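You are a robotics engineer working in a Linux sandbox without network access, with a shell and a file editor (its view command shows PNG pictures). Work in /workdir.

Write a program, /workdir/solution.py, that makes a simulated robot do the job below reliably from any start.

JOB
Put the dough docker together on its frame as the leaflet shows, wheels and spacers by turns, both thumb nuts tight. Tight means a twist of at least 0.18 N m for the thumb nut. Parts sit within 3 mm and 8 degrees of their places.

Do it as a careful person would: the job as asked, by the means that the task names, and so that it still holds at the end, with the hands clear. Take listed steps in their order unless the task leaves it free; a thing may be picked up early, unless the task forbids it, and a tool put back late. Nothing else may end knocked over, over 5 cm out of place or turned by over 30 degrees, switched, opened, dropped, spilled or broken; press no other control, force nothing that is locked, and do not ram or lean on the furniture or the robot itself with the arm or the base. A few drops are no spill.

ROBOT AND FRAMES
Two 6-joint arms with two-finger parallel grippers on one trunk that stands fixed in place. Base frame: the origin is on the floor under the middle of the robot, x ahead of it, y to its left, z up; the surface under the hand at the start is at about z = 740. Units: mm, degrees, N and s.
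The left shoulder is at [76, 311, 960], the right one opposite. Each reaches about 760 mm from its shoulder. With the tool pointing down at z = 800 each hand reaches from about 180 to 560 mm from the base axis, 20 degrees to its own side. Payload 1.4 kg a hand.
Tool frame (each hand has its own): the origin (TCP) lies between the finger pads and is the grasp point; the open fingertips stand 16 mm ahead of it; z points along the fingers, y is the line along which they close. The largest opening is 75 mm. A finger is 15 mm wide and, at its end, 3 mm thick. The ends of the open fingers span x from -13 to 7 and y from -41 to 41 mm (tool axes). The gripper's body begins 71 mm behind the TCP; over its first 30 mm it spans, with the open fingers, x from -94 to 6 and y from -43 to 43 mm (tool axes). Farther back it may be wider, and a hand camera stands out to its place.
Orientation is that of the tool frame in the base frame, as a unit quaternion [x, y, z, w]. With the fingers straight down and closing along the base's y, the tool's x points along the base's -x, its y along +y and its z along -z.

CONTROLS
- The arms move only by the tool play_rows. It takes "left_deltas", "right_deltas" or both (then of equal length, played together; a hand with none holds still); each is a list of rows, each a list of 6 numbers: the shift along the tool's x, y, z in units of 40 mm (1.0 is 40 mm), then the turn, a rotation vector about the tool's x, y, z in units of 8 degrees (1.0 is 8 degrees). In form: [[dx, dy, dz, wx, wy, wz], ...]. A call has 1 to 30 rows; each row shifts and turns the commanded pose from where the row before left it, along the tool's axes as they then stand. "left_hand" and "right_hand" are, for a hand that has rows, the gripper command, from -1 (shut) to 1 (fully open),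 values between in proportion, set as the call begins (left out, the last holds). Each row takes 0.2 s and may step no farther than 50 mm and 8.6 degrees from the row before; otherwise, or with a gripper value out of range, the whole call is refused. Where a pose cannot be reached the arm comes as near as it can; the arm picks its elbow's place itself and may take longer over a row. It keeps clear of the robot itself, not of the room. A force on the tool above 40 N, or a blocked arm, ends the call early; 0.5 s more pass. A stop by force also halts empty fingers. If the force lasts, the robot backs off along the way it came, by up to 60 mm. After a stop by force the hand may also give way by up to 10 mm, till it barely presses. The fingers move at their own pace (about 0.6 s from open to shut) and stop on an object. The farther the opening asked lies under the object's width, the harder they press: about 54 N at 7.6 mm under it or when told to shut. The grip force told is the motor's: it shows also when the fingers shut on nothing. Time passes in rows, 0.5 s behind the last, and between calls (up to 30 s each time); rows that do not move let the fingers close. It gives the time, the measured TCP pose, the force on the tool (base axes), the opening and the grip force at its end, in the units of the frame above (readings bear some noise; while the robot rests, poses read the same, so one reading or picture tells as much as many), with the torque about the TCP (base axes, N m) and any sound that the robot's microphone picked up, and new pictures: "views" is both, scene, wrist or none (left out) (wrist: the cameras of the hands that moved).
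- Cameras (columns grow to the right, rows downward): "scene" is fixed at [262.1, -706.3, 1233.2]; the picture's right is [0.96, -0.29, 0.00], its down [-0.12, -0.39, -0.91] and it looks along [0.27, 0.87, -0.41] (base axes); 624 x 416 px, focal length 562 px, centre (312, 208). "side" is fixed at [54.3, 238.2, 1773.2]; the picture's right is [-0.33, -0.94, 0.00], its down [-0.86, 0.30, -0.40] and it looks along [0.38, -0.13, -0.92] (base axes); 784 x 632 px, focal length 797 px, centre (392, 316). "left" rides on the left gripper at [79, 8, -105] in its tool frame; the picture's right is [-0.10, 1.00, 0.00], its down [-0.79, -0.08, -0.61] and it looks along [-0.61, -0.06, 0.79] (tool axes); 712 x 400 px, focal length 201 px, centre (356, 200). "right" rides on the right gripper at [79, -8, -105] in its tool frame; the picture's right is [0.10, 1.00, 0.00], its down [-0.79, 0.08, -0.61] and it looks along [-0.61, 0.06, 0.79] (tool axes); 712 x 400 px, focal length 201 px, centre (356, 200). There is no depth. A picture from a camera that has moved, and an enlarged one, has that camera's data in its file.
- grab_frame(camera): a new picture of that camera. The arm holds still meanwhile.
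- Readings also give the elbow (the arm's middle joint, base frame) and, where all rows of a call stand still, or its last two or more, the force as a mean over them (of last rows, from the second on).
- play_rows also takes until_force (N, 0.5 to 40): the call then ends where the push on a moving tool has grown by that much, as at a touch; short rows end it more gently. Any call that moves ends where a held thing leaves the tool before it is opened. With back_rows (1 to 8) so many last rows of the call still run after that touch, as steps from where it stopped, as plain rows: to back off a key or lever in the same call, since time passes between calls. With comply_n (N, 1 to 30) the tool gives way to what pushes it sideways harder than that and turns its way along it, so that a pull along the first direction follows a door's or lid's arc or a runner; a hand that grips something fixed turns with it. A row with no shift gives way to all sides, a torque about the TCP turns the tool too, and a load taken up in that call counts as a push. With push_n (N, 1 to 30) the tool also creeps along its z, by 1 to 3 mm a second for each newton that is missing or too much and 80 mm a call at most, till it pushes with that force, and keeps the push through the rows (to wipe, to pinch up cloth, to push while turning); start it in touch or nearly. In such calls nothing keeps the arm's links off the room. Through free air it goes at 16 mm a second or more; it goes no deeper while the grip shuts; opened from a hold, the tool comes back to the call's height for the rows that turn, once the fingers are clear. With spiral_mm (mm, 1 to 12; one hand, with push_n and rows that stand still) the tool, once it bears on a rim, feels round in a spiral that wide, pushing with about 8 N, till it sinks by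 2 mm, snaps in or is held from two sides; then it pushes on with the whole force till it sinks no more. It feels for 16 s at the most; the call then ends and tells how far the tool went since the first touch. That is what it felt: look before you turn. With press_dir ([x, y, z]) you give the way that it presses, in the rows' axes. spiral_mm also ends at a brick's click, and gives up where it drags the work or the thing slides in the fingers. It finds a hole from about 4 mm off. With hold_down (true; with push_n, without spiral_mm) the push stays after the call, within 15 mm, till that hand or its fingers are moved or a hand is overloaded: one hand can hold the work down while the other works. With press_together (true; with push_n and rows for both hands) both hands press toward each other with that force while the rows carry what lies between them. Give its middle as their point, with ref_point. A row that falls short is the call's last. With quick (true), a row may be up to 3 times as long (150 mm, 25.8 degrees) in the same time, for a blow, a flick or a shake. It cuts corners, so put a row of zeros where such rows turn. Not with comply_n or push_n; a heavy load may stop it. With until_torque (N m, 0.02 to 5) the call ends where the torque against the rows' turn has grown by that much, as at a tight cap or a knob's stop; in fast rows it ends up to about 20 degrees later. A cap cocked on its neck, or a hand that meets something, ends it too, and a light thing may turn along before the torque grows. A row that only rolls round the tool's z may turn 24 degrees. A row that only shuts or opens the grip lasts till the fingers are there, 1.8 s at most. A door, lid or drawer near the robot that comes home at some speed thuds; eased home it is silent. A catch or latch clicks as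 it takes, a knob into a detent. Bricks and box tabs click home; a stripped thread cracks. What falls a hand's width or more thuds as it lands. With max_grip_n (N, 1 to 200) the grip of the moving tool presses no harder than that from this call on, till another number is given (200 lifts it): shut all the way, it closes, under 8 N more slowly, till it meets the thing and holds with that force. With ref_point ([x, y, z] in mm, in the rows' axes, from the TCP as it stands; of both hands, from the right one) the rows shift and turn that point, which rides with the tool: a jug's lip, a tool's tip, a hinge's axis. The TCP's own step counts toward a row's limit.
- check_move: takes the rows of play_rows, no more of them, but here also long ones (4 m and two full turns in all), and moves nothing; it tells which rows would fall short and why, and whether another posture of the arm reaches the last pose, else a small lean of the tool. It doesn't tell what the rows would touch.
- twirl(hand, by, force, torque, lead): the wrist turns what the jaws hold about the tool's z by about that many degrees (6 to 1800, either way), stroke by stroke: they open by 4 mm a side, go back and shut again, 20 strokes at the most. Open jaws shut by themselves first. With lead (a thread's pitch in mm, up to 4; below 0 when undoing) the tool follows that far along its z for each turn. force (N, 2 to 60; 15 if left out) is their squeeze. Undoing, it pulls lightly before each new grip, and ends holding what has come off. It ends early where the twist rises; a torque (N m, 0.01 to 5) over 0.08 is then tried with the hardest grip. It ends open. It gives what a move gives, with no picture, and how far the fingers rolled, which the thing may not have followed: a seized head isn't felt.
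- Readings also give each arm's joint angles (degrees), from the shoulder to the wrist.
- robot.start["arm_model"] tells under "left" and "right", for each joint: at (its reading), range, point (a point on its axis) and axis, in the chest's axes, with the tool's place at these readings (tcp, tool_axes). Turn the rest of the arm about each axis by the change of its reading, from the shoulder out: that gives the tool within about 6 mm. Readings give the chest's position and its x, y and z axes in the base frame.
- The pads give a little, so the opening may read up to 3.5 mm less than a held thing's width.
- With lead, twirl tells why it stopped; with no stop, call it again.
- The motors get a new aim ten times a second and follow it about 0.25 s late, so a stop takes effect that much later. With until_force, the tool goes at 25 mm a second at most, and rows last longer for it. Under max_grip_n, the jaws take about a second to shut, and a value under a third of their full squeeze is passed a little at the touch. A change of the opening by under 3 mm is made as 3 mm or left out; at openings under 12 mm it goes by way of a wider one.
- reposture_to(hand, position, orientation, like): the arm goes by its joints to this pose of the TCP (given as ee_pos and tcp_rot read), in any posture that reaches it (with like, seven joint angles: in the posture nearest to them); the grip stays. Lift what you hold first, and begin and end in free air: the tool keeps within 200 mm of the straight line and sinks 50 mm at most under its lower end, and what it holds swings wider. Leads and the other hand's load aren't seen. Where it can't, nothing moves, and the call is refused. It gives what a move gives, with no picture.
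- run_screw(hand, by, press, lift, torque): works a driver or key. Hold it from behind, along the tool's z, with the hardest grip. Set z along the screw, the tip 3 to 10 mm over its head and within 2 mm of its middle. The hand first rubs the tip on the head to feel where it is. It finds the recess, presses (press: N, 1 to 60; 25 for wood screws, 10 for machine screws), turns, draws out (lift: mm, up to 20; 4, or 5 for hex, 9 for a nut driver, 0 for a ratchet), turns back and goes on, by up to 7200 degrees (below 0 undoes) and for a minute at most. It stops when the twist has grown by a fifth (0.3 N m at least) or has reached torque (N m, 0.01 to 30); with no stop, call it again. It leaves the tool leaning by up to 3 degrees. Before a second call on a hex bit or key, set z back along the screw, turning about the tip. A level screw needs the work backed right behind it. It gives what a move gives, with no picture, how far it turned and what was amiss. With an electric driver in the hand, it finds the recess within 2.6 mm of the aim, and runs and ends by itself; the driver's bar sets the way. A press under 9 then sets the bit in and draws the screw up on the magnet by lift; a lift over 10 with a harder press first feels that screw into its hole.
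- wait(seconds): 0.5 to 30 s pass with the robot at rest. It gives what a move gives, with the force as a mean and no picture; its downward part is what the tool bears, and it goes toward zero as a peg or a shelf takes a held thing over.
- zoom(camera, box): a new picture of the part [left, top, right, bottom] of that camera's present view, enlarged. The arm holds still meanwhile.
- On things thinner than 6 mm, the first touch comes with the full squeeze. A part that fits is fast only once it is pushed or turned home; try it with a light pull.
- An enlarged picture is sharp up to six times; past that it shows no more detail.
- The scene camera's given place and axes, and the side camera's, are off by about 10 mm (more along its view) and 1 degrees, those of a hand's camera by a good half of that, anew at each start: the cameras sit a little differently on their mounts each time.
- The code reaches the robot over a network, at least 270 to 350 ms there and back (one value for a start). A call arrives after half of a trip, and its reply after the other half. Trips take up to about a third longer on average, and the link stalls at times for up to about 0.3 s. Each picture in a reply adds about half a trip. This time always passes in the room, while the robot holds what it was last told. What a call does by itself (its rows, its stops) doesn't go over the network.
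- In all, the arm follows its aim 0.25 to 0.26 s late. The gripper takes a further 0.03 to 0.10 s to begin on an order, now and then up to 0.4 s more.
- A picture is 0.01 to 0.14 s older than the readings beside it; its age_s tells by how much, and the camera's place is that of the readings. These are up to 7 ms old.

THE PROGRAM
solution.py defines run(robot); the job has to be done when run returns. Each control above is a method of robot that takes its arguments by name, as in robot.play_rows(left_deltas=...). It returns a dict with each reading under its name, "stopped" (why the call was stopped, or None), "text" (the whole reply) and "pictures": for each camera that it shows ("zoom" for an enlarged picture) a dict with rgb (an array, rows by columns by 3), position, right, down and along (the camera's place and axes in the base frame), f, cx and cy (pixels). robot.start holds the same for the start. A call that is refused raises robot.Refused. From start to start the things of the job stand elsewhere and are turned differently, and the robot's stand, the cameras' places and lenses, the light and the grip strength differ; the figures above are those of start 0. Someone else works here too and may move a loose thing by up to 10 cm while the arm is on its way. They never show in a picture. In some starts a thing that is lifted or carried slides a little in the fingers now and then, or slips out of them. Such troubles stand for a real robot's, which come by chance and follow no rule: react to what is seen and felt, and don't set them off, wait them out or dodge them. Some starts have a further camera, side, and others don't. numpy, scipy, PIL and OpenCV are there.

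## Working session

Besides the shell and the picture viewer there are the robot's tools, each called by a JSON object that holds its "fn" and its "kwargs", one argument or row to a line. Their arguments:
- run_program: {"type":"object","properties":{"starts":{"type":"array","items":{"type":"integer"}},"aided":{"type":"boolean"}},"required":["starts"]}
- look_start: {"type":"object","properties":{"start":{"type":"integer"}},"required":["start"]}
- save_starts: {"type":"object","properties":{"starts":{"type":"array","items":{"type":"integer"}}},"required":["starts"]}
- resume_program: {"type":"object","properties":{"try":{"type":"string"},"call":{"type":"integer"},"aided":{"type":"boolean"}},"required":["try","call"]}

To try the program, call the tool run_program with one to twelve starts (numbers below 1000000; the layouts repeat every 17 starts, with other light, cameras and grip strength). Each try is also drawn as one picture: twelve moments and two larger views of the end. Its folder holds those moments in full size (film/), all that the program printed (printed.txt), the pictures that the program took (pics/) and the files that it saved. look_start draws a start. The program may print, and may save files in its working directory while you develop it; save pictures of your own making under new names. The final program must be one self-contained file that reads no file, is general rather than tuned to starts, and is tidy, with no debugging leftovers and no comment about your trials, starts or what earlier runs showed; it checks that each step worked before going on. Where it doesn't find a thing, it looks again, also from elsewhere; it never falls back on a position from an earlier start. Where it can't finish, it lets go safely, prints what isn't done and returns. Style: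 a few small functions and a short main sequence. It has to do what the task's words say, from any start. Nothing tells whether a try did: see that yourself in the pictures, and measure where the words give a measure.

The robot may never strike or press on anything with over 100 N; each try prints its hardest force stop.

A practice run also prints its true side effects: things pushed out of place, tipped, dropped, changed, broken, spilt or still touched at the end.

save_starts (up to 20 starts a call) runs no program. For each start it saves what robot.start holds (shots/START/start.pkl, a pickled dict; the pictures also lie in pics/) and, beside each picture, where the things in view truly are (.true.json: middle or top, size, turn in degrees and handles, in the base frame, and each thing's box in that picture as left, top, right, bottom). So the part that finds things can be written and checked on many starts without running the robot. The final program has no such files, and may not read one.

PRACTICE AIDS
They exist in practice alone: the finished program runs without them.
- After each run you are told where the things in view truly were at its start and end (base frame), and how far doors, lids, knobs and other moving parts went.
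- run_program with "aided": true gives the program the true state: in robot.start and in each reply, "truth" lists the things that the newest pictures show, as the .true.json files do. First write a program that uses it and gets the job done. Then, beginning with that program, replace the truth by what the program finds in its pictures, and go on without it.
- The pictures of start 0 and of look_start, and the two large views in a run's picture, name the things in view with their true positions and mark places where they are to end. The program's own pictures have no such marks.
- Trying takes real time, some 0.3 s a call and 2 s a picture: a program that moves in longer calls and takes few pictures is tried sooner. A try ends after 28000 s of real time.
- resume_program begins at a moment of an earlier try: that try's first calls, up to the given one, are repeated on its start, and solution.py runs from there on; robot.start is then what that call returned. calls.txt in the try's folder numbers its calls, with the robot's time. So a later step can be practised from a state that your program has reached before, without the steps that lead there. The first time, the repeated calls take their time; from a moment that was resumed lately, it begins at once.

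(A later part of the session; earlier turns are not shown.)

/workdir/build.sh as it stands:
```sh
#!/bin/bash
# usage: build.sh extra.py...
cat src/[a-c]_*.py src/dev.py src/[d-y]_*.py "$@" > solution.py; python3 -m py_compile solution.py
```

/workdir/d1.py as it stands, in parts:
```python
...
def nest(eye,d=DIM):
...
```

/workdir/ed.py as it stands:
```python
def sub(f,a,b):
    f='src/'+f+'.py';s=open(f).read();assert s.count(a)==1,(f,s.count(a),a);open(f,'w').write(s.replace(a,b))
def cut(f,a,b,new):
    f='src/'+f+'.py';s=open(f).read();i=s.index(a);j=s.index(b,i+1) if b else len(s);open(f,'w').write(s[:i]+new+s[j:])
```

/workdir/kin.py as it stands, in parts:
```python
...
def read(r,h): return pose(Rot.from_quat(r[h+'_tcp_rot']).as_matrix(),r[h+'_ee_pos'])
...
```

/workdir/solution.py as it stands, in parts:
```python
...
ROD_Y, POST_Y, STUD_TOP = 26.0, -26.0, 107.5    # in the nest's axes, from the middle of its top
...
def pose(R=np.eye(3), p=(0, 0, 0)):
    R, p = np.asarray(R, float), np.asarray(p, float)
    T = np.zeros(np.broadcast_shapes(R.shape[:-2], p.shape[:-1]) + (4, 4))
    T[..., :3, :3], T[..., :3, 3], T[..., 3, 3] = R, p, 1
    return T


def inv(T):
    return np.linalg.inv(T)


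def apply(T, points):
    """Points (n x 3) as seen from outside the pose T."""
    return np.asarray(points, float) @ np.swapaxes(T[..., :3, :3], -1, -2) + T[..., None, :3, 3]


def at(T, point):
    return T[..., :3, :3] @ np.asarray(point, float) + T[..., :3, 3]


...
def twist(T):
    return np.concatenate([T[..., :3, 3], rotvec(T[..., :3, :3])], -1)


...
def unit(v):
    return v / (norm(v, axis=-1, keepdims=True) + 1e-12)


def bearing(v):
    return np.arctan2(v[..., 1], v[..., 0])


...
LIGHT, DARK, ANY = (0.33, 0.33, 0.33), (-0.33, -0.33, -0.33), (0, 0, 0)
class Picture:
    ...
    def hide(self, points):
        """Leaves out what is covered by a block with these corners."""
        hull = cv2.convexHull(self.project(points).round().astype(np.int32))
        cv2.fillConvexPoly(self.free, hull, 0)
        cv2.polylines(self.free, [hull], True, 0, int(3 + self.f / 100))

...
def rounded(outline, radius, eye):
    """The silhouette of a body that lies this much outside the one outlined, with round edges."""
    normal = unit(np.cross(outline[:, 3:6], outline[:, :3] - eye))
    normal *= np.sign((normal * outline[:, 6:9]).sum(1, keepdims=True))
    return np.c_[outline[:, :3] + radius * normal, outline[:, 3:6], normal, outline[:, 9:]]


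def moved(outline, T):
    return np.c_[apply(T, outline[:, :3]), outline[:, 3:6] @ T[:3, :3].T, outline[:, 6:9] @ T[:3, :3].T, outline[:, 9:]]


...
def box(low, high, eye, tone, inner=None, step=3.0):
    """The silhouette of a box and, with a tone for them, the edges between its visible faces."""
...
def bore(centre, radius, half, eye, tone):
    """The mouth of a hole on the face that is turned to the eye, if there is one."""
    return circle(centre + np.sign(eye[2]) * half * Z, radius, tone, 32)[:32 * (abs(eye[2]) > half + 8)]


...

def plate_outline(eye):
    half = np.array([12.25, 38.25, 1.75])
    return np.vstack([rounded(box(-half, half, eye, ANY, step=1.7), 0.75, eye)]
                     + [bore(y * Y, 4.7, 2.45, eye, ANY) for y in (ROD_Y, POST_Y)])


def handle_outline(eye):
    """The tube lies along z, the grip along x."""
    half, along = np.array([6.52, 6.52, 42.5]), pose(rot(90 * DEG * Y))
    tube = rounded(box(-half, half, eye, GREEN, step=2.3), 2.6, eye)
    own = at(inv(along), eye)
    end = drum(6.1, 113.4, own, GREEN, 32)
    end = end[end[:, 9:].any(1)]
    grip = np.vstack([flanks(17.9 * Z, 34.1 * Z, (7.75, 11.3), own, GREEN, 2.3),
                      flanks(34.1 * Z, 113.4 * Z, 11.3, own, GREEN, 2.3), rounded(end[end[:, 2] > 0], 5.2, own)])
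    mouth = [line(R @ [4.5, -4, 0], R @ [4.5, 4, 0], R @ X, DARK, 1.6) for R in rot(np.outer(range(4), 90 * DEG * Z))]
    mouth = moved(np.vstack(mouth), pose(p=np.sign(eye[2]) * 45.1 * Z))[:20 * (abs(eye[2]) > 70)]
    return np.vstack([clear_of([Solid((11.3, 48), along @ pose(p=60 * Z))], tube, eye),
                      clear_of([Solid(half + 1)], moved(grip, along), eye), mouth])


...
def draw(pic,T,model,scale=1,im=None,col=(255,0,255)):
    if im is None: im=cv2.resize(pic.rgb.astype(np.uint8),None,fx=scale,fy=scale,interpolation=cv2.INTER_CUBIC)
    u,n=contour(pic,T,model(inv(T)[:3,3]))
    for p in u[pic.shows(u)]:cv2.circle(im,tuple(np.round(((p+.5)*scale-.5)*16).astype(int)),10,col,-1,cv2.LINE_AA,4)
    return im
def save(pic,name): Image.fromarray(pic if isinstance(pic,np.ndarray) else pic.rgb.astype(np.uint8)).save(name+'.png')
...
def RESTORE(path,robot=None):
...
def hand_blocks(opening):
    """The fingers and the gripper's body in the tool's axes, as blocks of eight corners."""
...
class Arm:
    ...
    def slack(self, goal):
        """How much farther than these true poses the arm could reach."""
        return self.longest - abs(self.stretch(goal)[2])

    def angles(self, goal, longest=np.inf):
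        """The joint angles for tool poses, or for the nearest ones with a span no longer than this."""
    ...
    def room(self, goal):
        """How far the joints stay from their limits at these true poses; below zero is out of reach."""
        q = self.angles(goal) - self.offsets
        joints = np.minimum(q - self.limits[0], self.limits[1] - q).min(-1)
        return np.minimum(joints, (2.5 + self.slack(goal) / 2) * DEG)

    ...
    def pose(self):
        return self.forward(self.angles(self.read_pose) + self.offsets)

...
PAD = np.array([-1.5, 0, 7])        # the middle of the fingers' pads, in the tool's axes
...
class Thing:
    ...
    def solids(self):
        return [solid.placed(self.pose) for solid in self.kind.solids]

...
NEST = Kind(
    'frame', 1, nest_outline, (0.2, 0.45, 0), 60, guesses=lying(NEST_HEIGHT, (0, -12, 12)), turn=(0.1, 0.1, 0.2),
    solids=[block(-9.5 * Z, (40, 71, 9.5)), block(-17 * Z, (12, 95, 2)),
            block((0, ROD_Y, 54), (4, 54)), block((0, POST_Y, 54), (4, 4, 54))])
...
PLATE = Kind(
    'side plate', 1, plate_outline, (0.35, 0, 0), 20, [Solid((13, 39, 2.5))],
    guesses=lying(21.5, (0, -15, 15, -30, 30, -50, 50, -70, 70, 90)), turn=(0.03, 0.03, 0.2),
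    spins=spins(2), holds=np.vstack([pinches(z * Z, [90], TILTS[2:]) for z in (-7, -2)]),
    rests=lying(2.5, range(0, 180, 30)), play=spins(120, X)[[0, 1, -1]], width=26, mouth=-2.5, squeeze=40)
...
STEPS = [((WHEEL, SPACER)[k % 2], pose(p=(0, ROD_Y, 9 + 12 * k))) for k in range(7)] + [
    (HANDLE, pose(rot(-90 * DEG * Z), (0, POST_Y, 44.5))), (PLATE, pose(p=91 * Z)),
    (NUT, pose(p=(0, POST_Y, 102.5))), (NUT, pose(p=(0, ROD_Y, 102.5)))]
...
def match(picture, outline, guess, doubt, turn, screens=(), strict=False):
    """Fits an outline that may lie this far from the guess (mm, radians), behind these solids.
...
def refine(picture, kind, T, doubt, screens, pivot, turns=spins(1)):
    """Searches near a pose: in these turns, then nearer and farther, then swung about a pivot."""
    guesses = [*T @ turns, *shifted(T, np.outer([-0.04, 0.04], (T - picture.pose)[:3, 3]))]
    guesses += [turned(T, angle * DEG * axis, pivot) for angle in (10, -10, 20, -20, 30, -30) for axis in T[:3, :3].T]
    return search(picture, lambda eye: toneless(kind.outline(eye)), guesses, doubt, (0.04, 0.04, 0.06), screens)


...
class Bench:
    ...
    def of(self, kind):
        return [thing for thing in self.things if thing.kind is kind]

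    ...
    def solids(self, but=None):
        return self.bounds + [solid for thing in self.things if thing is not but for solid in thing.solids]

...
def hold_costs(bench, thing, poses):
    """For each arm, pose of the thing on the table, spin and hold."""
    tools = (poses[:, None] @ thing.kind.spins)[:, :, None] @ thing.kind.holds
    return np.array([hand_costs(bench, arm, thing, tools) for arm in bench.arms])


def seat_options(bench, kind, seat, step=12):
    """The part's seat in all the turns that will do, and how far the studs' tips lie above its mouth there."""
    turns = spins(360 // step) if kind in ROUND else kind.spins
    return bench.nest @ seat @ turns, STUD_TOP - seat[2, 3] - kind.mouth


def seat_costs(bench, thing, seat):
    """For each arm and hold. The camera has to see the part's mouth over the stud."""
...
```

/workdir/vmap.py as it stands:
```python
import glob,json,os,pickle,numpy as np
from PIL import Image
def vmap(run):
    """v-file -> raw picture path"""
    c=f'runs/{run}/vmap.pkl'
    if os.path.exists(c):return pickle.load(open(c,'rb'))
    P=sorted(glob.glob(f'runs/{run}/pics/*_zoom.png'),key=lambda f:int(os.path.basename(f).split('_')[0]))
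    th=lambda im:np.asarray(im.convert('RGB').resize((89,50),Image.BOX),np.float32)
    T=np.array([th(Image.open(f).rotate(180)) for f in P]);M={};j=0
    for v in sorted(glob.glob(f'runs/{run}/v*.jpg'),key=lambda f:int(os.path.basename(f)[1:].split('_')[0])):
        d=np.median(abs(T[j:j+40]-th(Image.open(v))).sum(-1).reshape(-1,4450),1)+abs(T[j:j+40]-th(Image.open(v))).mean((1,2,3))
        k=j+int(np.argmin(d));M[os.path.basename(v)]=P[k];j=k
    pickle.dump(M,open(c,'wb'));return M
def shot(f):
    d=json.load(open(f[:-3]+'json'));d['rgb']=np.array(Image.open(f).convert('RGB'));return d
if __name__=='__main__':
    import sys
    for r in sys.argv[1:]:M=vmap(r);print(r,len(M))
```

View /workdir/a.png

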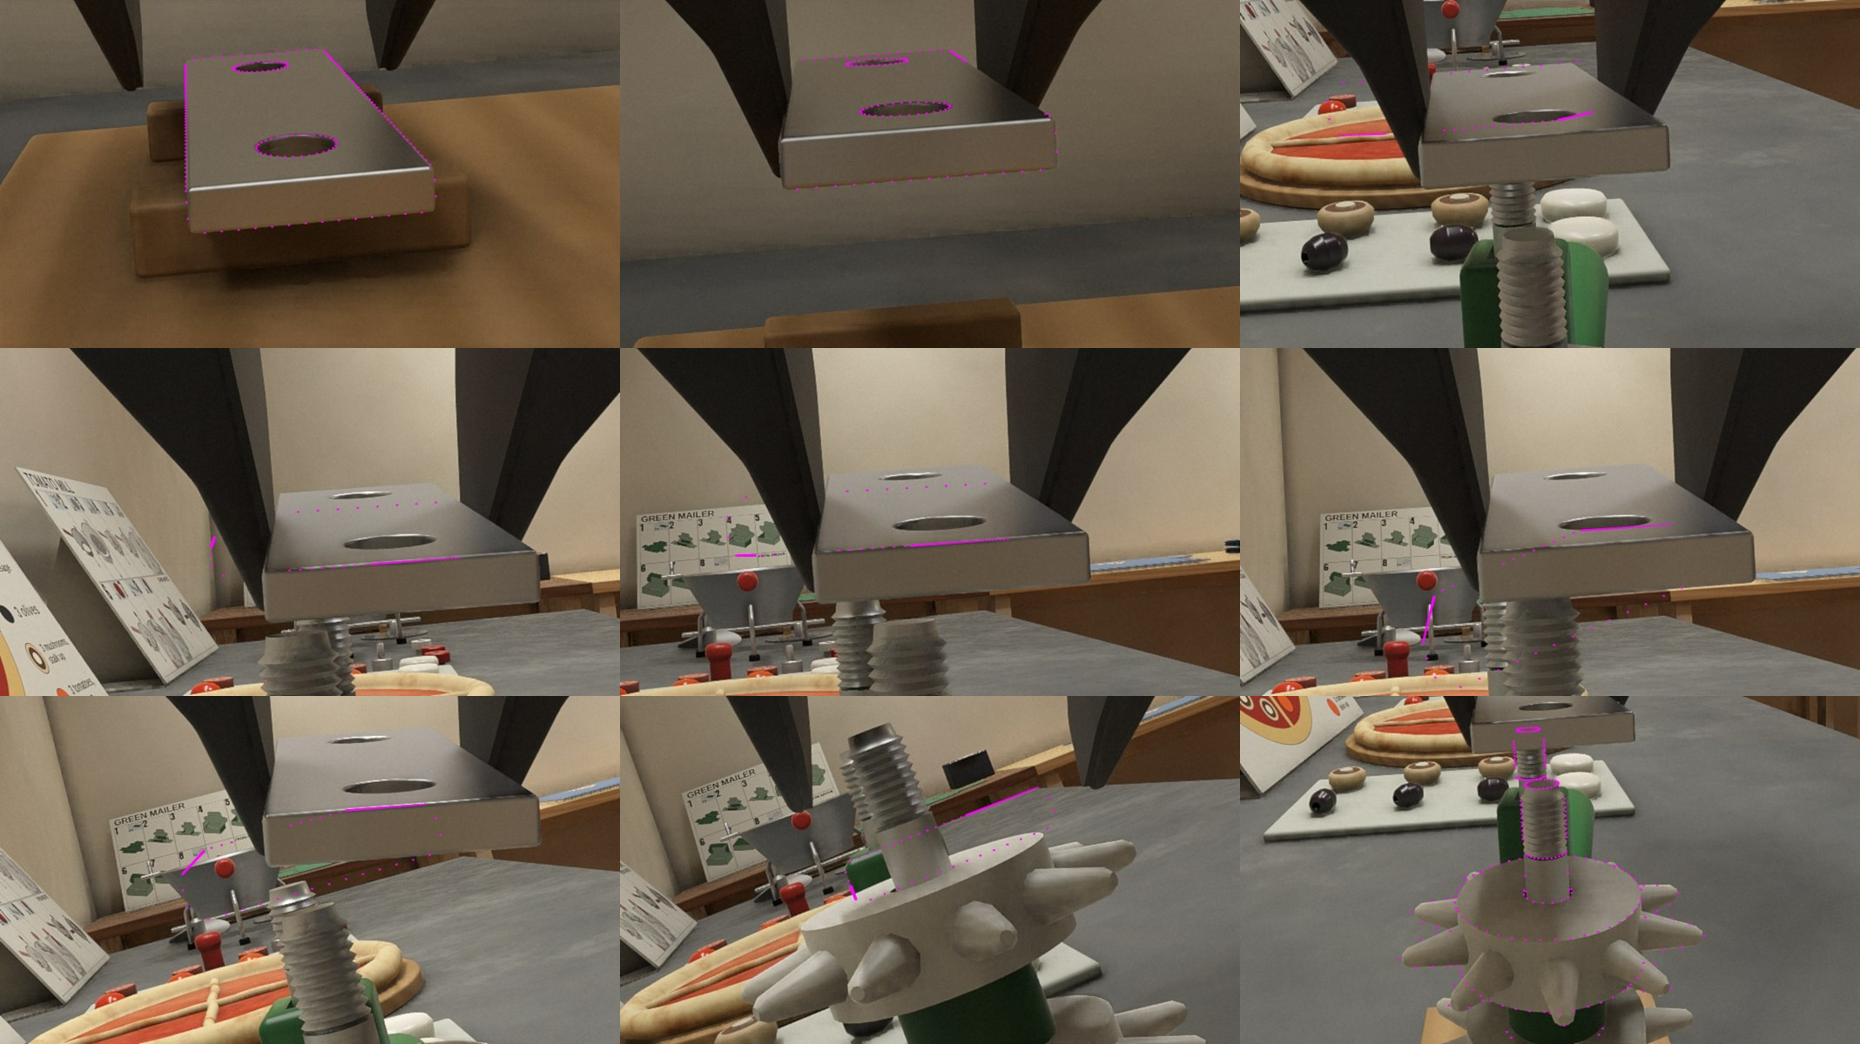

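```bash
cd /workdir; for d in runs/028_* runs/027_*; do echo -n "$(basename $d): "; awk '/^plan si/{p=1;printf "[%s %s %s %s] ",$3,$4,$5,$6} /^plan th/{p=0} p&&/descent cost/{printf "h%d ",$7} p&&/measure side/{m++;s+=$4;if($4<0.8)b++} p&&/peck/{k++} p&&/  lower/{l++} p&&/TROUBLE/{printf "T "} END{printf "meas %d mean %.2f low %d pecks %d lower %d\n",m,s/(m+1e-9),b,k,l}' $d/log.txt; done
```

```text
028_start17: [l c2.3 t37 h80] h-89 meas 13 mean 0.90 low 0 pecks 1 lower 1
028_start18: [l c2.9 t42 h76] h-90 meas 7 mean 0.90 low 1 pecks 2 lower 5
028_start19: [l c3.4 t43 h86] h-89 meas 5 mean 0.92 low 0 pecks 1 lower 1
028_start21: [l c6.3 t50 h83] h-87 T [l c9.6 t48 h86] T [l c10.5 t32 h87] [r c5.6 t47 h47] T [r c8.9 t46 h50] h92 meas 46 mean 0.93 low 0 pecks 1 lower 1
028_start22: [l c2.9 t43 h79] h-90 meas 5 mean 0.92 low 1 pecks 1 lower 1
028_start24: [l c3.7 t47 h86] h-88 meas 29 mean 0.81 low 11 pecks 1 lower 20
028_start27: meas 0 mean 0.00 low 0 pecks 0 lower 0
028_start28: [l c4.4 t47 h-89] h-89 T [l c4.2 t48 h68] [l c4.2 t46 h-89] h-88 T T T T T T meas 29 mean 0.84 low 9 pecks 1 lower 20
028_start30: [l c3.1 t43 h-86] h-88 meas 11 mean 0.91 low 0 pecks 1 lower 1
028_start31: [l c3.0 t43 h88] h-88 meas 5 mean 0.89 low 1 pecks 1 lower 1
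028_start32: meas 0 mean 0.00 low 0 pecks 0 lower 0
028_start33: [r c3.1 t46 h34] h90 meas 11 mean 0.93 low 0 pecks 2 lower 1
027_start1: [l c2.4 t42 h76] h-89 T [l c2.2 t42 h77] h-90 T [l c2.4 t40 h77] h-90 T [l c2.7 t42 h78] h-89 T [l c2.6 t42 h79] [l c3.4 t43 h78] h-89 meas 138 mean 0.90 low 0 pecks 56 lower 3
027_start12: [l c2.1 t37 h73] h-90 meas 7 mean 0.91 low 0 pecks 2 lower 1
027_start14: [l c2.4 t38 h88] h-87 meas 7 mean 0.91 low 0 pecks 1 lower 2
027_start15: meas 0 mean 0.00 low 0 pecks 0 lower 0
027_start2: [l c2.7 t43 h86] h-89 meas 9 mean 0.89 low 0 pecks 1 lower 17
027_start3: [l c2.5 t44 h84] T [l c3.0 t42 h-93] h-88 meas 17 mean 0.91 low 0 pecks 5 lower 4
027_start4: meas 0 mean 0.00 low 0 pecks 0 lower 0
027_start6: meas 0 mean 0.00 low 0 pecks 0 lower 0
027_start7: [l c2.9 t42 h86] h-88 T [l c2.8 t42 h87] h-89 meas 19 mean 0.88 low 1 pecks 1 lower 3
027_start8: [l c3.3 t37 h92] h-90 meas 12 mean 0.91 low 1 pecks 5 lower 2
```

```bash
cd /workdir; ls runs/028_start24 | head -8; ls runs/028_start24/pics | sed -n '1,4p;280,284p'; ls runs/028_start24/pics | wc -l; cat runs/028_start24/pics/$(ls runs/028_start24/pics | grep json | sed -n 150p) | head -c 900; echo; cat t37.py; df -h /workdir | tail -1
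```

```text
calls.txt
cp_latched10.pkl
cp_latched9.pkl
cp_step0.pkl
cp_step1.pkl
cp_step10.pkl
cp_step2.pkl
cp_step3.pkl
000_left.json
000_left.png
000_right.json
000_right.png
314_zoom.png
315_zoom.json
315_zoom.png
318_zoom.json
318_zoom.png
640
{"position": [383.8, -63.5, 864.8], "right": [-0.1914, 0.9778, -0.085], "down": [0.2558, 0.1333, 0.9575], "along": [0.9476, 0.1616, -0.2756], "f": 864.8, "cx": 558.4, "cy": 86.0, "age_s": 0.051}
exec(open('solution.py').read())
from vmap import *
import sys
D=pickle.load(open('idset.pkl','rb'));K={k.name:k for k in PARTS+[NEST,BOARD,LEAFLET]};B={};LAST=[]
def DBG(*a):LAST[:]=a
def SHOW(*a):pass
def load(d):
    b=B.get(d['run']) or B.setdefault(d['run'],RESTORE(f"runs/{d['run']}/cp_survey.pkl"));arm=b.arms[d['side']=='right']
    p=Picture(shot(d['f']));arm.read_pose=p.read_pose@inv(arm.nominal_mount);p.pose=arm.camera if d['phase']!='nest' else p.read_pose;kind=K[d['name']]
    for piece in hand_blocks(75 if d['phase']!='revise' else kind.opening):p.hide(apply(inv(arm.mount),piece))
    spot=np.r_[d['spot'],TABLE]
    screens=[s for t in b.things if t.kind is not BOARD and (t.kind is not kind or (kind in ROUND and norm(t.place[:2]-spot[:2])>30)) and (d['phase']=='survey' and (kind in PARTS and (t.kind not in PARTS or PARTS.index(t.kind)<=PARTS.index(kind))) or t.kind is NEST) for s in t.solids]
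    return b,p,kind,spot,(110 if kind is LEAFLET else 50 if kind is NEST else 12+.4*kind.radius if d['phase']=='survey' else 22),screens
if __name__=='__main__':
  for d in [d for d in D if d['name'][:4] in sys.argv[1].split(',')][int(sys.argv[2])::int(sys.argv[3])]:
    if d['phase']=='revise' and d['name']=='handle':continue
    b,p,kind,spot,doubt,screens=load(d);t0=time.time()
    T=identify(p,kind,spot,doubt,screens);true=d['dist']<(60 if kind is HANDLE else 30) or d['got'] is not None and kind is not NUT and d['old']>.7
    print(d['name'][:4],d['run'],d['v'][:4],d['phase'][:3],'TRUE' if true else 'false','old %.2f'%d['old'],'%.2f'%LAST[3],'None' if T is None else 'z%.0f/t%d'%(T[2,3],np.degrees(np.arccos(T[2,2]))),d['true'] and (d['true']['centre'][2],d['true']['tilt']),'%.1fs'%(time.time()-t0),flush=True)
/dev/vda        252G  7.3G   74G   9% /
```

```bash
cd /workdir; python3 - <<'EOF'
exec(open('/workdir/solution.py').read())
for s in (24,28,21,19,33):
    b=RESTORE(f'/workdir/runs/028_start{s}/cp_step7.pkl');t=b.of(PLATE)[0];seat=STEPS[8][1]
    print(s,b.nest[:2,3],t.place,np.degrees(bearing(t.pose[:3,0])))
    if s==24:print(np.degrees(b.arms[0].limits), np.degrees(np.arcsin(-PLATE.holds[:,2,0])))
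    print(' seat',seat_costs(b,t,seat))
    print(' take',hold_costs(b,t,t.pose[None])[:,0].min(1))
    for a in b.arms:
        for k in (3,4,5,6):
            seats,depth=seat_options(b,PLATE,seat);T=seats@PLATE.holds[k];i=np.argmax(a.room(T));print('  ',a.side,k,np.degrees(a.angles(T[i])-a.offsets).round(),np.degrees(a.room(T[i])).round(1),a.slack(T[i]).round())
EOF
```

```text
24 [521.06 -55.95] [440.96 330.36 761.9 ] 0.4859321518704697
[[-148.  -88.    2.  -88.    2. -118.]
 [ 173.  118.  175.   88.  178.  118.]] [-0. 15. 25. 32. 38. 43. 47. 51. -0. 15. 25. 32. 38. 43. 47. 51.]
 seat [[ inf  inf  inf  inf 7.94 2.94 2.59 2.76  inf  inf  inf  inf  inf 3.84 3.35 3.46]
 [ inf  inf 3.26 2.09 1.81 1.89 2.15 2.56  inf  inf 4.1  2.81 2.47 2.53 2.76 3.16]]
 take [[0.83 0.82 0.84 0.88 0.94 1.02 1.15 4.59 0.56 0.59 0.63 0.67 0.74 0.83 0.97 1.58]
 [ inf  inf  inf  inf  inf  inf  inf  inf  inf  inf  inf  inf  inf  inf  inf  inf]]
   left 3 [ 33.  75.  14.  74.  63. -51.] -2.9 -11.0
   left 4 [ 32.  65.  35.  60.  57. -51.] 4.7 4.0
   left 5 [ 30.  60.  47.  50.  53. -50.] 10.9 17.0
   left 6 [ 29.  58.  54.  43.  49. -50.] 15.8 27.0
   right 3 [ 22.  52.  57.  60.  61. -66.] 18.3 32.0
   right 4 [ 20.  50.  63.  55.  56. -66.] 23.4 42.0
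   right 5 [ 19.  49.  67.  50.  51. -66.] 27.5 50.0
   right 6 [ 18.  48.  70.  47.  47. -67.] 30.6 56.0
28 [545.47  -8.2 ] [487.73 304.64 761.89] 1.6999556100789934
 seat [[ inf  inf  inf  inf  inf 3.46 2.85 2.93  inf  inf  inf  inf  inf 4.49 3.66 3.66]
 [ inf  inf  inf  inf  inf 3.57 3.06 3.13  inf  inf  inf  inf  inf 4.47 3.77 3.79]]
 take [[0.94 0.92 0.94 0.97 1.04 1.26 1.5  2.11 0.61 0.63 0.68 0.73 0.81 0.98 1.28 1.9 ]
 [ inf  inf  inf  inf  inf  inf  inf  inf  inf  inf  inf  inf  inf  inf  inf  inf]]
   left 3 [ 28.  75.  14.  71.  62. -60.] -2.9 -11.0
   left 4 [ 26.  66.  32.  58.  57. -60.] 3.6 2.0
   left 5 [ 25.  61.  44.  49.  52. -59.] 9.0 13.0
   left 6 [ 24.  59.  50.  43.  48. -59.] 13.2 21.0
   right 3 [ 25.  76.  12.  75.  59. -58.] -1.4 -8.0
   right 4 [ 23.  66.  34.  61.  54. -59.] 4.4 4.0
   right 5 [ 22.  62.  43.  54.  49. -58.] 9.2 13.0
   right 6 [ 21.  60.  49.  48.  45. -58.] 12.9 21.0
21 [557.38 -41.28] [496.02 319.86 757.92] -4.779119685614087
 seat [[ inf  inf  inf  inf  inf  inf 7.83 4.03  inf  inf  inf  inf  inf  inf  inf 4.93]
 [ inf  inf  inf  inf  inf 5.6  3.93 3.65  inf  inf  inf  inf  inf 7.36 4.85 4.41]]
 take [[2.38 1.76 1.61 1.54 1.51 1.5  1.51  inf 0.79 0.76 0.77 0.78 0.81 0.84 0.88 1.4 ]
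 [ inf  inf  inf  inf  inf  inf  inf  inf  inf  inf  inf  inf  inf  inf  inf  inf]]
   left 3 [ 32.  75.  14.  68.  63. -52.] -13.7 -32.0
   left 4 [ 31.  75.  14.  64.  58. -51.] -6.4 -18.0
   left 5 [ 29.  76.  14.  61.  53. -51.] -0.3 -6.0
   left 6 [ 28.  66.  35.  47.  50. -50.] 4.4 4.0
   right 3 [ 21.  75.  13.  82.  62. -68.] -2.4 -10.0
   right 4 [ 19.  69.  28.  72.  56. -69.] 2.2 -1.0
   right 5 [ 18.  65.  38.  65.  51. -69.] 6.0 7.0
   right 6 [ 16.  63.  43.  60.  47. -69.] 8.8 13.0
19 [507.3  -61.06] [512.03 291.53 760.15] -5.627434117321801
 seat [[ inf  inf  inf  inf 3.38 2.31 2.28 2.58  inf  inf  inf  inf 4.4  3.11 3.03 3.28]
 [ inf 5.35 2.5  1.76 1.59 1.73 2.01 2.44  inf 6.36 3.23 2.45 2.25 2.37 2.64 3.06]]
 take [[1.11 1.04 1.03 1.04 1.06 1.11 1.18  inf 0.64 0.66 0.68 0.71 0.76 0.82 0.89 1.7 ]
 [ inf  inf  inf  inf  inf  inf  inf  inf  inf  inf  inf  inf  inf  inf  inf  inf]]
   left 3 [ 34.  70.  24.  66.  64. -50.] 1.3 -2.0
   left 4 [ 33.  61.  44.  52.  59. -49.] 9.0 13.0
   left 5 [ 31.  57.  53.  44.  54. -48.] 15.4 26.0
   left 6 [ 30.  54.  59.  37.  51. -48.] 20.4 36.0
   right 3 [ 22.  48.  64.  54.  60. -61.] 25.3 46.0
   right 4 [ 20.  46.  70.  49.  55. -62.] 30.5 56.0
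   right 5 [ 19.  45.  73.  45.  50. -62.] 34.6 64.0
   right 6 [ 17.  45.  76.  41.  46. -62.] 37.8 71.0
33 [506.92 -54.99] [385.4  234.47 761.32] 2.4387513765286006
 seat [[  inf   inf   inf   inf  2.7   2.09  2.15  2.49   inf   inf   inf   inf  3.58  2.88  2.91  3.2 ]
 [11.33  5.96  2.58  1.8   1.61  1.74  2.01  2.44 11.71  7.21  3.34  2.5   2.28  2.39  2.65  3.07]]
 take [[1.05 0.98 0.96 0.96 0.97 0.99 1.03 1.17 0.59 0.6  0.62 0.64 0.67 0.72 0.78 0.87]
 [ inf  inf  inf  inf  inf  inf 1.07  inf  inf  inf  inf  inf  inf  inf 0.79 1.1 ]]
   left 3 [ 35.  65.  32.  60.  64. -54.] 3.6 2.0
   left 4 [ 33.  58.  48.  48.  59. -53.] 11.5 18.0
   left 5 [ 32.  55.  56.  40.  55. -52.] 17.9 31.0
   left 6 [ 31.  53.  62.  34.  51. -52.] 23.0 41.0
   right 3 [ 22.  50.  63.  56.  60. -64.] 23.7 42.0
   right 4 [ 20.  48.  68.  51.  55. -64.] 28.7 52.0
   right 5 [ 19.  47.  71.  46.  50. -65.] 32.8 61.0
   right 6 [ 18.  46.  74.  43.  46. -65.] 35.9 67.0
```

```bash
cd /workdir; cat vmap.py; ls t3*.py t4*.py; head -30 t36.py; ls runs/028_start24/pics | tail -5; head -c 600 runs/028_start24/calls.txt; wc -l runs/028_start24/calls.txt
```

```text
import glob,json,os,pickle,numpy as np
from PIL import Image
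def vmap(run):
    """v-file -> raw picture path"""
    c=f'runs/{run}/vmap.pkl'
    if os.path.exists(c):return pickle.load(open(c,'rb'))
    P=sorted(glob.glob(f'runs/{run}/pics/*_zoom.png'),key=lambda f:int(os.path.basename(f).split('_')[0]))
    th=lambda im:np.asarray(im.convert('RGB').resize((89,50),Image.BOX),np.float32)
    T=np.array([th(Image.open(f).rotate(180)) for f in P]);M={};j=0
    for v in sorted(glob.glob(f'runs/{run}/v*.jpg'),key=lambda f:int(os.path.basename(f)[1:].split('_')[0])):
        d=np.median(abs(T[j:j+40]-th(Image.open(v))).sum(-1).reshape(-1,4450),1)+abs(T[j:j+40]-th(Image.open(v))).mean((1,2,3))
        k=j+int(np.argmin(d));M[os.path.basename(v)]=P[k];j=k
    pickle.dump(M,open(c,'wb'));return M
def shot(f):
    d=json.load(open(f[:-3]+'json'));d['rgb']=np.array(Image.open(f).convert('RGB'));return d
if __name__=='__main__':
    import sys
    for r in sys.argv[1:]:M=vmap(r);print(r,len(M))
t3.py
t30.py
t31.py
t32.py
t33.py
t34.py
t35.py
t36.py
t37.py
t38.py
t39.py
t4.py
t40.py
exec(open('solution.py').read())
for run in('027_start14','027_start8','027_start12','027_start4','012_start9'):
    b=RESTORE(f'runs/{run}/cp_survey.pkl')
    for k in(9,10):
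        seat=STEPS[k][1];out=[]
        for arm in b.arms:
            az=(arm.azimuth(at(b.nest,seat[:3,3]))-bearing(b.nest[:3,0]))/DEG
            for tilt in(38,43,47,52):
                t=b.nest@pinches(seat[:3,3]-4.5*Z,az+7*np.arange(8,-9,-1),[tilt]);s=arm.slack(t)
                out.append('%s%d:%d..%d(%d)'%(arm.side[0],tilt,s.min(),s.max(),(arm.room(t)>3*DEG).sum()))
        print(run,b.nest[:2,3].round(),k,' '.join(out))
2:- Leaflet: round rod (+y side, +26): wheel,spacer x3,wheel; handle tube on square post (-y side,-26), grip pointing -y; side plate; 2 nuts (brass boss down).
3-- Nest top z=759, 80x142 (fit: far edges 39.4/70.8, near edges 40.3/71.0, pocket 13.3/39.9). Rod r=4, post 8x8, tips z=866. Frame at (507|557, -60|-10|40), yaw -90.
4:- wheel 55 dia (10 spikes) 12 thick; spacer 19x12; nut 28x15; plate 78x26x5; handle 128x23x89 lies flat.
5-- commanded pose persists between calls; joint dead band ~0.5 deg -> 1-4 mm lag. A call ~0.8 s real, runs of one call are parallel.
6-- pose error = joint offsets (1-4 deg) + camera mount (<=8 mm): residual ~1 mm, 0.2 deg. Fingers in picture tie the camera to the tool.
--
--
946_zoom.png
975_zoom.json
975_zoom.png
976_zoom.json
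976_zoom.png
1 3.1 s play_rows
2 5.3 s play_rows
3 8.0 s play_rows
4 8.3 s zoom
5 8.8 s zoom
6 9.6 s zoom
7 12.0 s play_rows
8 12.3 s zoom
9 13.0 s zoom
10 15.8 s play_rows
11 16.1 s zoom
12 19.0 s play_rows
13 19.3 s zoom
14 21.5 s play_rows
15 21.9 s zoom
16 22.3 s zoom
17 25.0 s play_rows
18 25.3 s zoom
19 27.6 s play_rows
20 27.9 s zoom
21 29.8 s play_rows
22 30.1 s zoom
23 34.5 s play_rows
24 37.1 s play_rows
25 37.4 s zoom
26 38.1 s zoom
27 41.1 s play_rows
28 41.5 s zoom
29 44.1 s play_rows
30 44.4 s zoom
31 44.9 s zoom
32 47.2 s play_rows
33 47.5 s zoom
34 50.2 s play_rows
35 50.5 s zoom
36 52.7 s 1007 runs/028_start24/calls.txt
```

```bash
cd /workdir; ls runs/028_start24/pics | grep png | sed 's/_.*//' | tr '\n' ' ' | cut -c1-1400; echo; grep -n "CHECKPOINT step[78]" runs/028_start{24,28,21,18}/log.txt
```

```text
000 000 000 000 005 006 007 010 011 013 016 018 019 022 024 026 031 032 034 037 038 040 043 045 047 051 052 053 054 055 057 058 059 060 062 063 064 065 066 067 068 071 072 073 074 077 078 079 080 084 085 090 093 098 099 102 103 1046 1047 104 1050 1051 1054 1055 1068 1069 107 108 112 113 114 118 119 122 123 129 130 131 143 144 149 150 155 158 164 166 167 169 172 173 176 177 190 191 194 197 202 204 205 206 207 209 212 213 217 218 233 234 239 242 248 251 252 253 254 255 258 259 260 264 265 266 269 270 271 275 276 285 286 291 292 295 300 301 303 304 305 308 309 314 315 318 319 320 321 324 325 328 329 338 339 343 344 348 351 357 359 360 361 365 366 369 370 373 374 381 382 386 387 390 396 398 399 400 403 404 411 412 416 417 420 427 429 430 431 432 435 436 450 451 455 456 459 464 468 469 470 471 474 475 478 479 482 483 486 487 491 492 495 496 499 500 503 504 507 508 511 512 516 517 518 521 522 525 526 527 530 531 532 535 536 539 540 541 545 546 549 550 553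 554 555 558 559 562 563 568 569 589 590 591 611 612 613 632 633 637 638 642 645 650 653 654 655 658 659 662 663 664 668 669 672 673 676 677 679 680 682 683 686 687 688 690 691 706 707 722 723 738 739 784 785 858 859 862 863 866 871 873 874 875 878 879 882 883 885 886 888 889 892 893 896 897 911 912 928 929 945 946 975 976 

runs/028_start24/log.txt:268:CHECKPOINT step7 call 406 time 586.80
runs/028_start24/log.txt:356:CHECKPOINT step8 call 586 time 860.10
runs/028_start28/log.txt:289:CHECKPOINT step7 call 448 time 601.40
runs/028_start21/log.txt:308:CHECKPOINT step7 call 481 time 700.10
runs/028_start21/log.txt:450:CHECKPOINT step8 call 736 time 1052.50
runs/028_start18/log.txt:261:CHECKPOINT step7 call 389 time 578.20
runs/028_start18/log.txt:293:CHECKPOINT step8 call 441 time 656.70
```

```bash
cd /workdir; cat > /tmp/e3.py <<'EOF'
from ed import *
sub('b_fit','''def moved(outline, T):''','''def thinned(outline, eye):
    """Leaves out samples where they crowd together in the eye's view."""
    view = outline[:, :3] - eye
    spacing = norm(np.cross(outline[:, 3:6], unit(view)), axis=1) * norm(view, axis=1).min() / norm(view, axis=1)
    return outline[np.diff(np.floor(np.cumsum(spacing)), prepend=0) > 0]


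def moved(outline, T):''')
cut('c_models','def plate_outline','def handle_outline','''def plate_outline(eye):
    half = np.array([12.25, 38.25, 1.75])
    return thinned(np.vstack([rounded(box(-half, half, eye, ANY, step=0.8), 0.75, eye)]
                             + [bore(y * Y, 4.7, 2.45, eye, ANY) for y in (ROD_Y, POST_Y)]), eye)


''')
EOF
python3 /tmp/e3.py; ./build.sh src/z_run.py
cat > t41.py <<'EOF'
exec(open('solution.py').read())
from vmap import *
import sys,re
LAST=[]
def DBG(*a):LAST[:]=a
OUT=[]
def SHOW(picture,T,outline,name):OUT.append(draw(picture,inv(picture.pose)@T,outline)[::-1,::-1])
def seq(run):
    M=vmap(run);b=RESTORE(f'runs/{run}/cp_step7.pkl')
    L=[l for l in open(f'runs/{run}/log.txt') if re.match(r'plan si|  measure side|  width|  found|TROUBLE|SEATED si|  descent',l)]
    i=next(k for k,l in enumerate(L) if l.startswith('plan si'));L=L[i:]
    V=[v for v in M if 'm_side' in v];j=0;inhand=False
    for l in L:
        if l.startswith('SEATED'):break
        if l.startswith('plan'):side=l.split()[2];tilt=float(l.split()[4][1:]);inhand=False
        elif 'width' in l:inhand='new'
        elif 'TROUBLE' in l:inhand=False
        elif 'measure' in l:
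            if inhand:yield b,b.arms[side=='r'],tilt,inhand=='new',M[V[j]],V[j],l;inhand=True
            j+=1
if __name__=='__main__':
  for run in sys.argv[1:]:
    print(run)
    for b,arm,tilt,new,f,v,l in seq(run):
        p=Picture(shot(f));arm.read_pose=p.read_pose@inv(arm.nominal_mount);p.pose=arm.camera;arm.opening=25.2
        for piece in hand_blocks(25.2):p.hide(apply(inv(arm.mount),piece))
        if new:held=inv(PLATE.holds[np.argmin(abs(np.degrees(np.arcsin(-PLATE.holds[:8,2,0]))-tilt))]);first=None
        t0=time.time();T,share=refine(p,PLATE,arm.pose@held,6,NEST.solids[:0],at(arm.pose,PAD))
        if share>.62:held=inv(arm.pose)@T
        if first is None:first=held
        d=twist(inv(first)@inv(arm.pose)@T);SHOW(p,T,plate_outline,'')
        print(' ',v[:4],'old',l.split()[3],'new %.2f'%share,d[:3],np.degrees(d[3:]),'%.1fs'%(time.time()-t0))
        Image.fromarray(OUT[-1].copy()).save(f'/tmp/p_{run[4:]}_{v[:4]}.jpg')
EOF
python3 t41.py 028_start24 028_start28 028_start18 028_start22 2>&1 | cut -c1-120
```

```text
028_start24
  v139 old 0.89 new 0.96 [0. 0. 0.] [-0. -0. -0.] 0.1s
  v140 old 0.72 new 0.92 [ 0.22  1.06 -0.15] [ 0.1  -0.03  0.04] 0.1s
  v143 old 0.75 new 0.99 [ 0.08  0.3  -0.08] [0.03 0.03 0.07] 0.0s
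  v145 old 0.93 new 0.90 [ 0.1   0.28 -0.09] [ 0.02  0.06 -0.02] 0.0s
  v147 old 0.77 new 0.96 [ 0.25  1.25 -0.21] [ 0.07 -0.04  0.08] 0.0s
  v149 old 0.81 new 0.99 [ 0.11  0.46 -0.1 ] [ 0.03 -0.17  0.07] 0.0s
  v151 old 0.79 new 0.98 [ 0.04  0.46 -0.11] [ 0.02 -0.03  0.05] 0.0s
  v153 old 0.76 new 0.99 [ 0.14  0.8  -0.15] [ 0.04 -0.11  0.15] 0.1s
  v155 old 0.85 new 1.00 [ 0.11  0.84 -0.15] [ 0.05 -0.06  0.22] 0.0s
  v157 old 0.81 new 1.00 [ 0.09  0.74 -0.13] [ 0.04 -0.03  0.23] 0.0s
  v159 old 0.76 new 0.96 [ 0.1   0.43 -0.1 ] [0.02 0.06 0.1 ] 0.0s
  v161 old 0.68 new 0.98 [-0.02  0.17 -0.08] [-0.   -0.08  0.28] 0.0s
  v163 old 0.82 new 0.96 [-0.08  0.55 -0.12] [ 0.03 -0.14  0.1 ] 0.0s
  v165 old 0.80 new 0.99 [ 0.16  0.85 -0.17] [ 0.04 -0.15  0.21] 0.0s
  v167 old 0.76 new 0.99 [ 0.14  0.93 -0.17] [ 0.04 -0.17  0.27] 0.1s
  v169 old 0.77 new 0.94 [-0.11  0.34 -0.09] [ 0.01 -0.06  0.15] 0.0s
  v171 old 0.86 new 0.98 [-0.1   0.55 -0.12] [ 0.02 -0.23  0.28] 0.0s
  v173 old 0.80 new 0.98 [-0.07  0.29 -0.09] [-0.   -0.25  0.34] 0.0s
  v175 old 0.81 new 0.99 [-0.07  0.15 -0.08] [-0.03 -0.16  0.39] 0.0s
  v177 old 0.84 new 0.98 [-0.03  0.39 -0.1 ] [-0.   -0.22  0.42] 0.0s
  v179 old 0.73 new 0.99 [-0.14  0.49 -0.12] [ 0.01 -0.23  0.19] 0.0s
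  v181 old 0.81 new 0.98 [-0.12  0.53 -0.12] [ 0.01 -0.26  0.2 ] 0.0s
  v183 old 0.79 new 0.99 [-0.17  0.7  -0.15] [ 0.02 -0.25  0.24] 0.1s
  v185 old 0.88 new 0.98 [-0.07  0.21 -0.08] [-0.03 -0.17  0.44] 0.0s
  v187 old 0.89 new 0.96 [-0.12  0.51 -0.12] [-0.01 -0.13  0.18] 0.0s
  v189 old 0.86 new 0.96 [-0.04  0.42 -0.11] [-0.01 -0.17  0.52] 0.0s
  v191 old 0.89 new 0.98 [-0.04  0.43 -0.11] [ 0.   -0.12  0.53] 0.1s
  v194 old 0.81 new 0.54 [ 5.99  0.07 -7.13] [-20.55  -0.94   0.03] 1.0s
028_start28
  v162 old 0.93 new 0.90 [ 0.  0. -0.] [-0.  0. -0.] 0.0s
  v163 old 0.73 new 0.94 [-0.    0.17 -0.01] [0.04 0.03 0.06] 0.0s
  v166 old 0.74 new 0.96 [ 0.08  0.17 -0.01] [ 0.03  0.13 -0.01] 0.0s
  v168 old 0.61 new 0.94 [-0.16 -0.89  0.13] [-0.12  0.28  0.06] 0.0s
  v172 old 0.97 new 0.97 [-0. -0.  0.] [ 0. -0.  0.] 0.0s
  v173 old 0.82 new 0.96 [0.12 0.12 0.  ] [ 0.02  0.03 -0.14] 0.0s
  v176 old 0.94 new 0.95 [-0.01 -0.03  0.01] [0.   0.09 0.03] 0.0s
  v178 old 0.84 new 1.00 [-0.03 -0.01  0.  ] [-0.01  0.04  0.08] 0.0s
  v180 old 0.94 new 1.00 [ 0.01 -0.01 -0.01] [-0.02  0.1   0.03] 0.0s
  v182 old 0.83 new 1.00 [ 0.02  0.08 -0.02] [-0.02  0.13  0.04] 0.0s
  v184 old 0.95 new 0.99 [ 0.02  0.11 -0.02] [-0.02  0.11  0.06] 0.0s
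  v186 old 0.98 new 1.00 [ 0.02  0.07 -0.02] [-0.03  0.11  0.05] 0.0s
  v188 old 0.76 new 1.00 [-0.01  0.15 -0.02] [-0.03  0.07  0.14] 0.0s
  v190 old 0.86 new 0.99 [-0.12 -0.21 -0.  ] [-0.06  0.11  0.23] 0.0s
  v192 old 0.86 new 1.00 [ 0.02  0.06 -0.04] [-0.05  0.11  0.08] 0.0s
  v194 old 0.95 new 1.00 [-0.01 -0.07 -0.03] [-0.07  0.12  0.12] 0.0s
  v196 old 0.95 new 1.00 [-0.   -0.07 -0.03] [-0.06  0.12  0.1 ] 0.0s
  v198 old 0.92 new 0.97 [ 0.02  0.11 -0.05] [-0.08  0.07  0.13] 0.0s
  v200 old 0.78 new 0.93 [ 0.    0.18 -0.07] [-0.08  0.02  0.17] 0.0s
  v202 old 0.98 new 1.00 [ 0.03  0.44 -0.1 ] [-0.23  0.01  0.27] 0.0s
  v204 old 1.00 new 0.99 [ 0.09  0.74 -0.16] [-0.41  0.1   0.27] 0.0s
  v206 old 1.00 new 1.00 [-0.06 -0.19 -0.03] [-0.62  0.04  0.22] 0.0s
  v209 old 0.88 new 0.37 [ 4.73 -0.3  -3.73] [8.08 0.12 0.42] 0.9s
  v211 old 0.59 new 0.29 [ 0.43  0.62 -5.97] [-0.76 -0.58  8.75] 0.9s
  v213 old 0.68 new 0.41 [ 5.02 -0.23 -6.12] [ 9.58 -0.21  1.25] 0.6s
  v216 old 0.50 new 0.47 [ 2.21 -0.96 -1.3 ] [-10.78  -0.04  -1.16] 0.9s
  v219 old 0.56 new 0.40 [-6.48 -2.18 -3.76] [-0.88  2.62 29.96] 0.9s
028_start18
  v136 old 0.70 new 0.81 [0. 0. 0.] [-0.  0. -0.] 0.9s
  v137 old 0.97 new 0.97 [ 0.11 -0.89  0.21] [-0.1   0.06 -0.42] 0.0s
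  v140 old 0.93 new 0.98 [-0.11 -1.    0.23] [-0.11  0.19 -0.09] 0.0s
  v142 old 0.92 new 0.91 [-0.1  -1.06  0.23] [-0.11  0.29 -0.1 ] 0.0s
  v144 old 0.90 new 0.93 [-0.12 -1.03  0.25] [-0.12  0.18 -0.12] 0.0s
  v147 old 0.91 new 0.72 [ 0.77 -2.18 -1.2 ] [-0.4   0.66  1.07] 0.9s
028_start22
  v129 old 0.79 new 0.87 [ 0. -0.  0.] [-0.  0.  0.] 0.0s
  v130 old 0.97 new 0.99 [-0.01  0.31 -0.08] [0.02 0.05 0.09] 0.0s
  v133 old 0.96 new 0.97 [-0.05  0.02 -0.03] [-0.02 -0.05  0.07] 0.0s
  v136 old 0.92 new 0.69 [ 2.15 -2.58 -0.61] [ 9.56  0.91 -0.77] 0.9s
```

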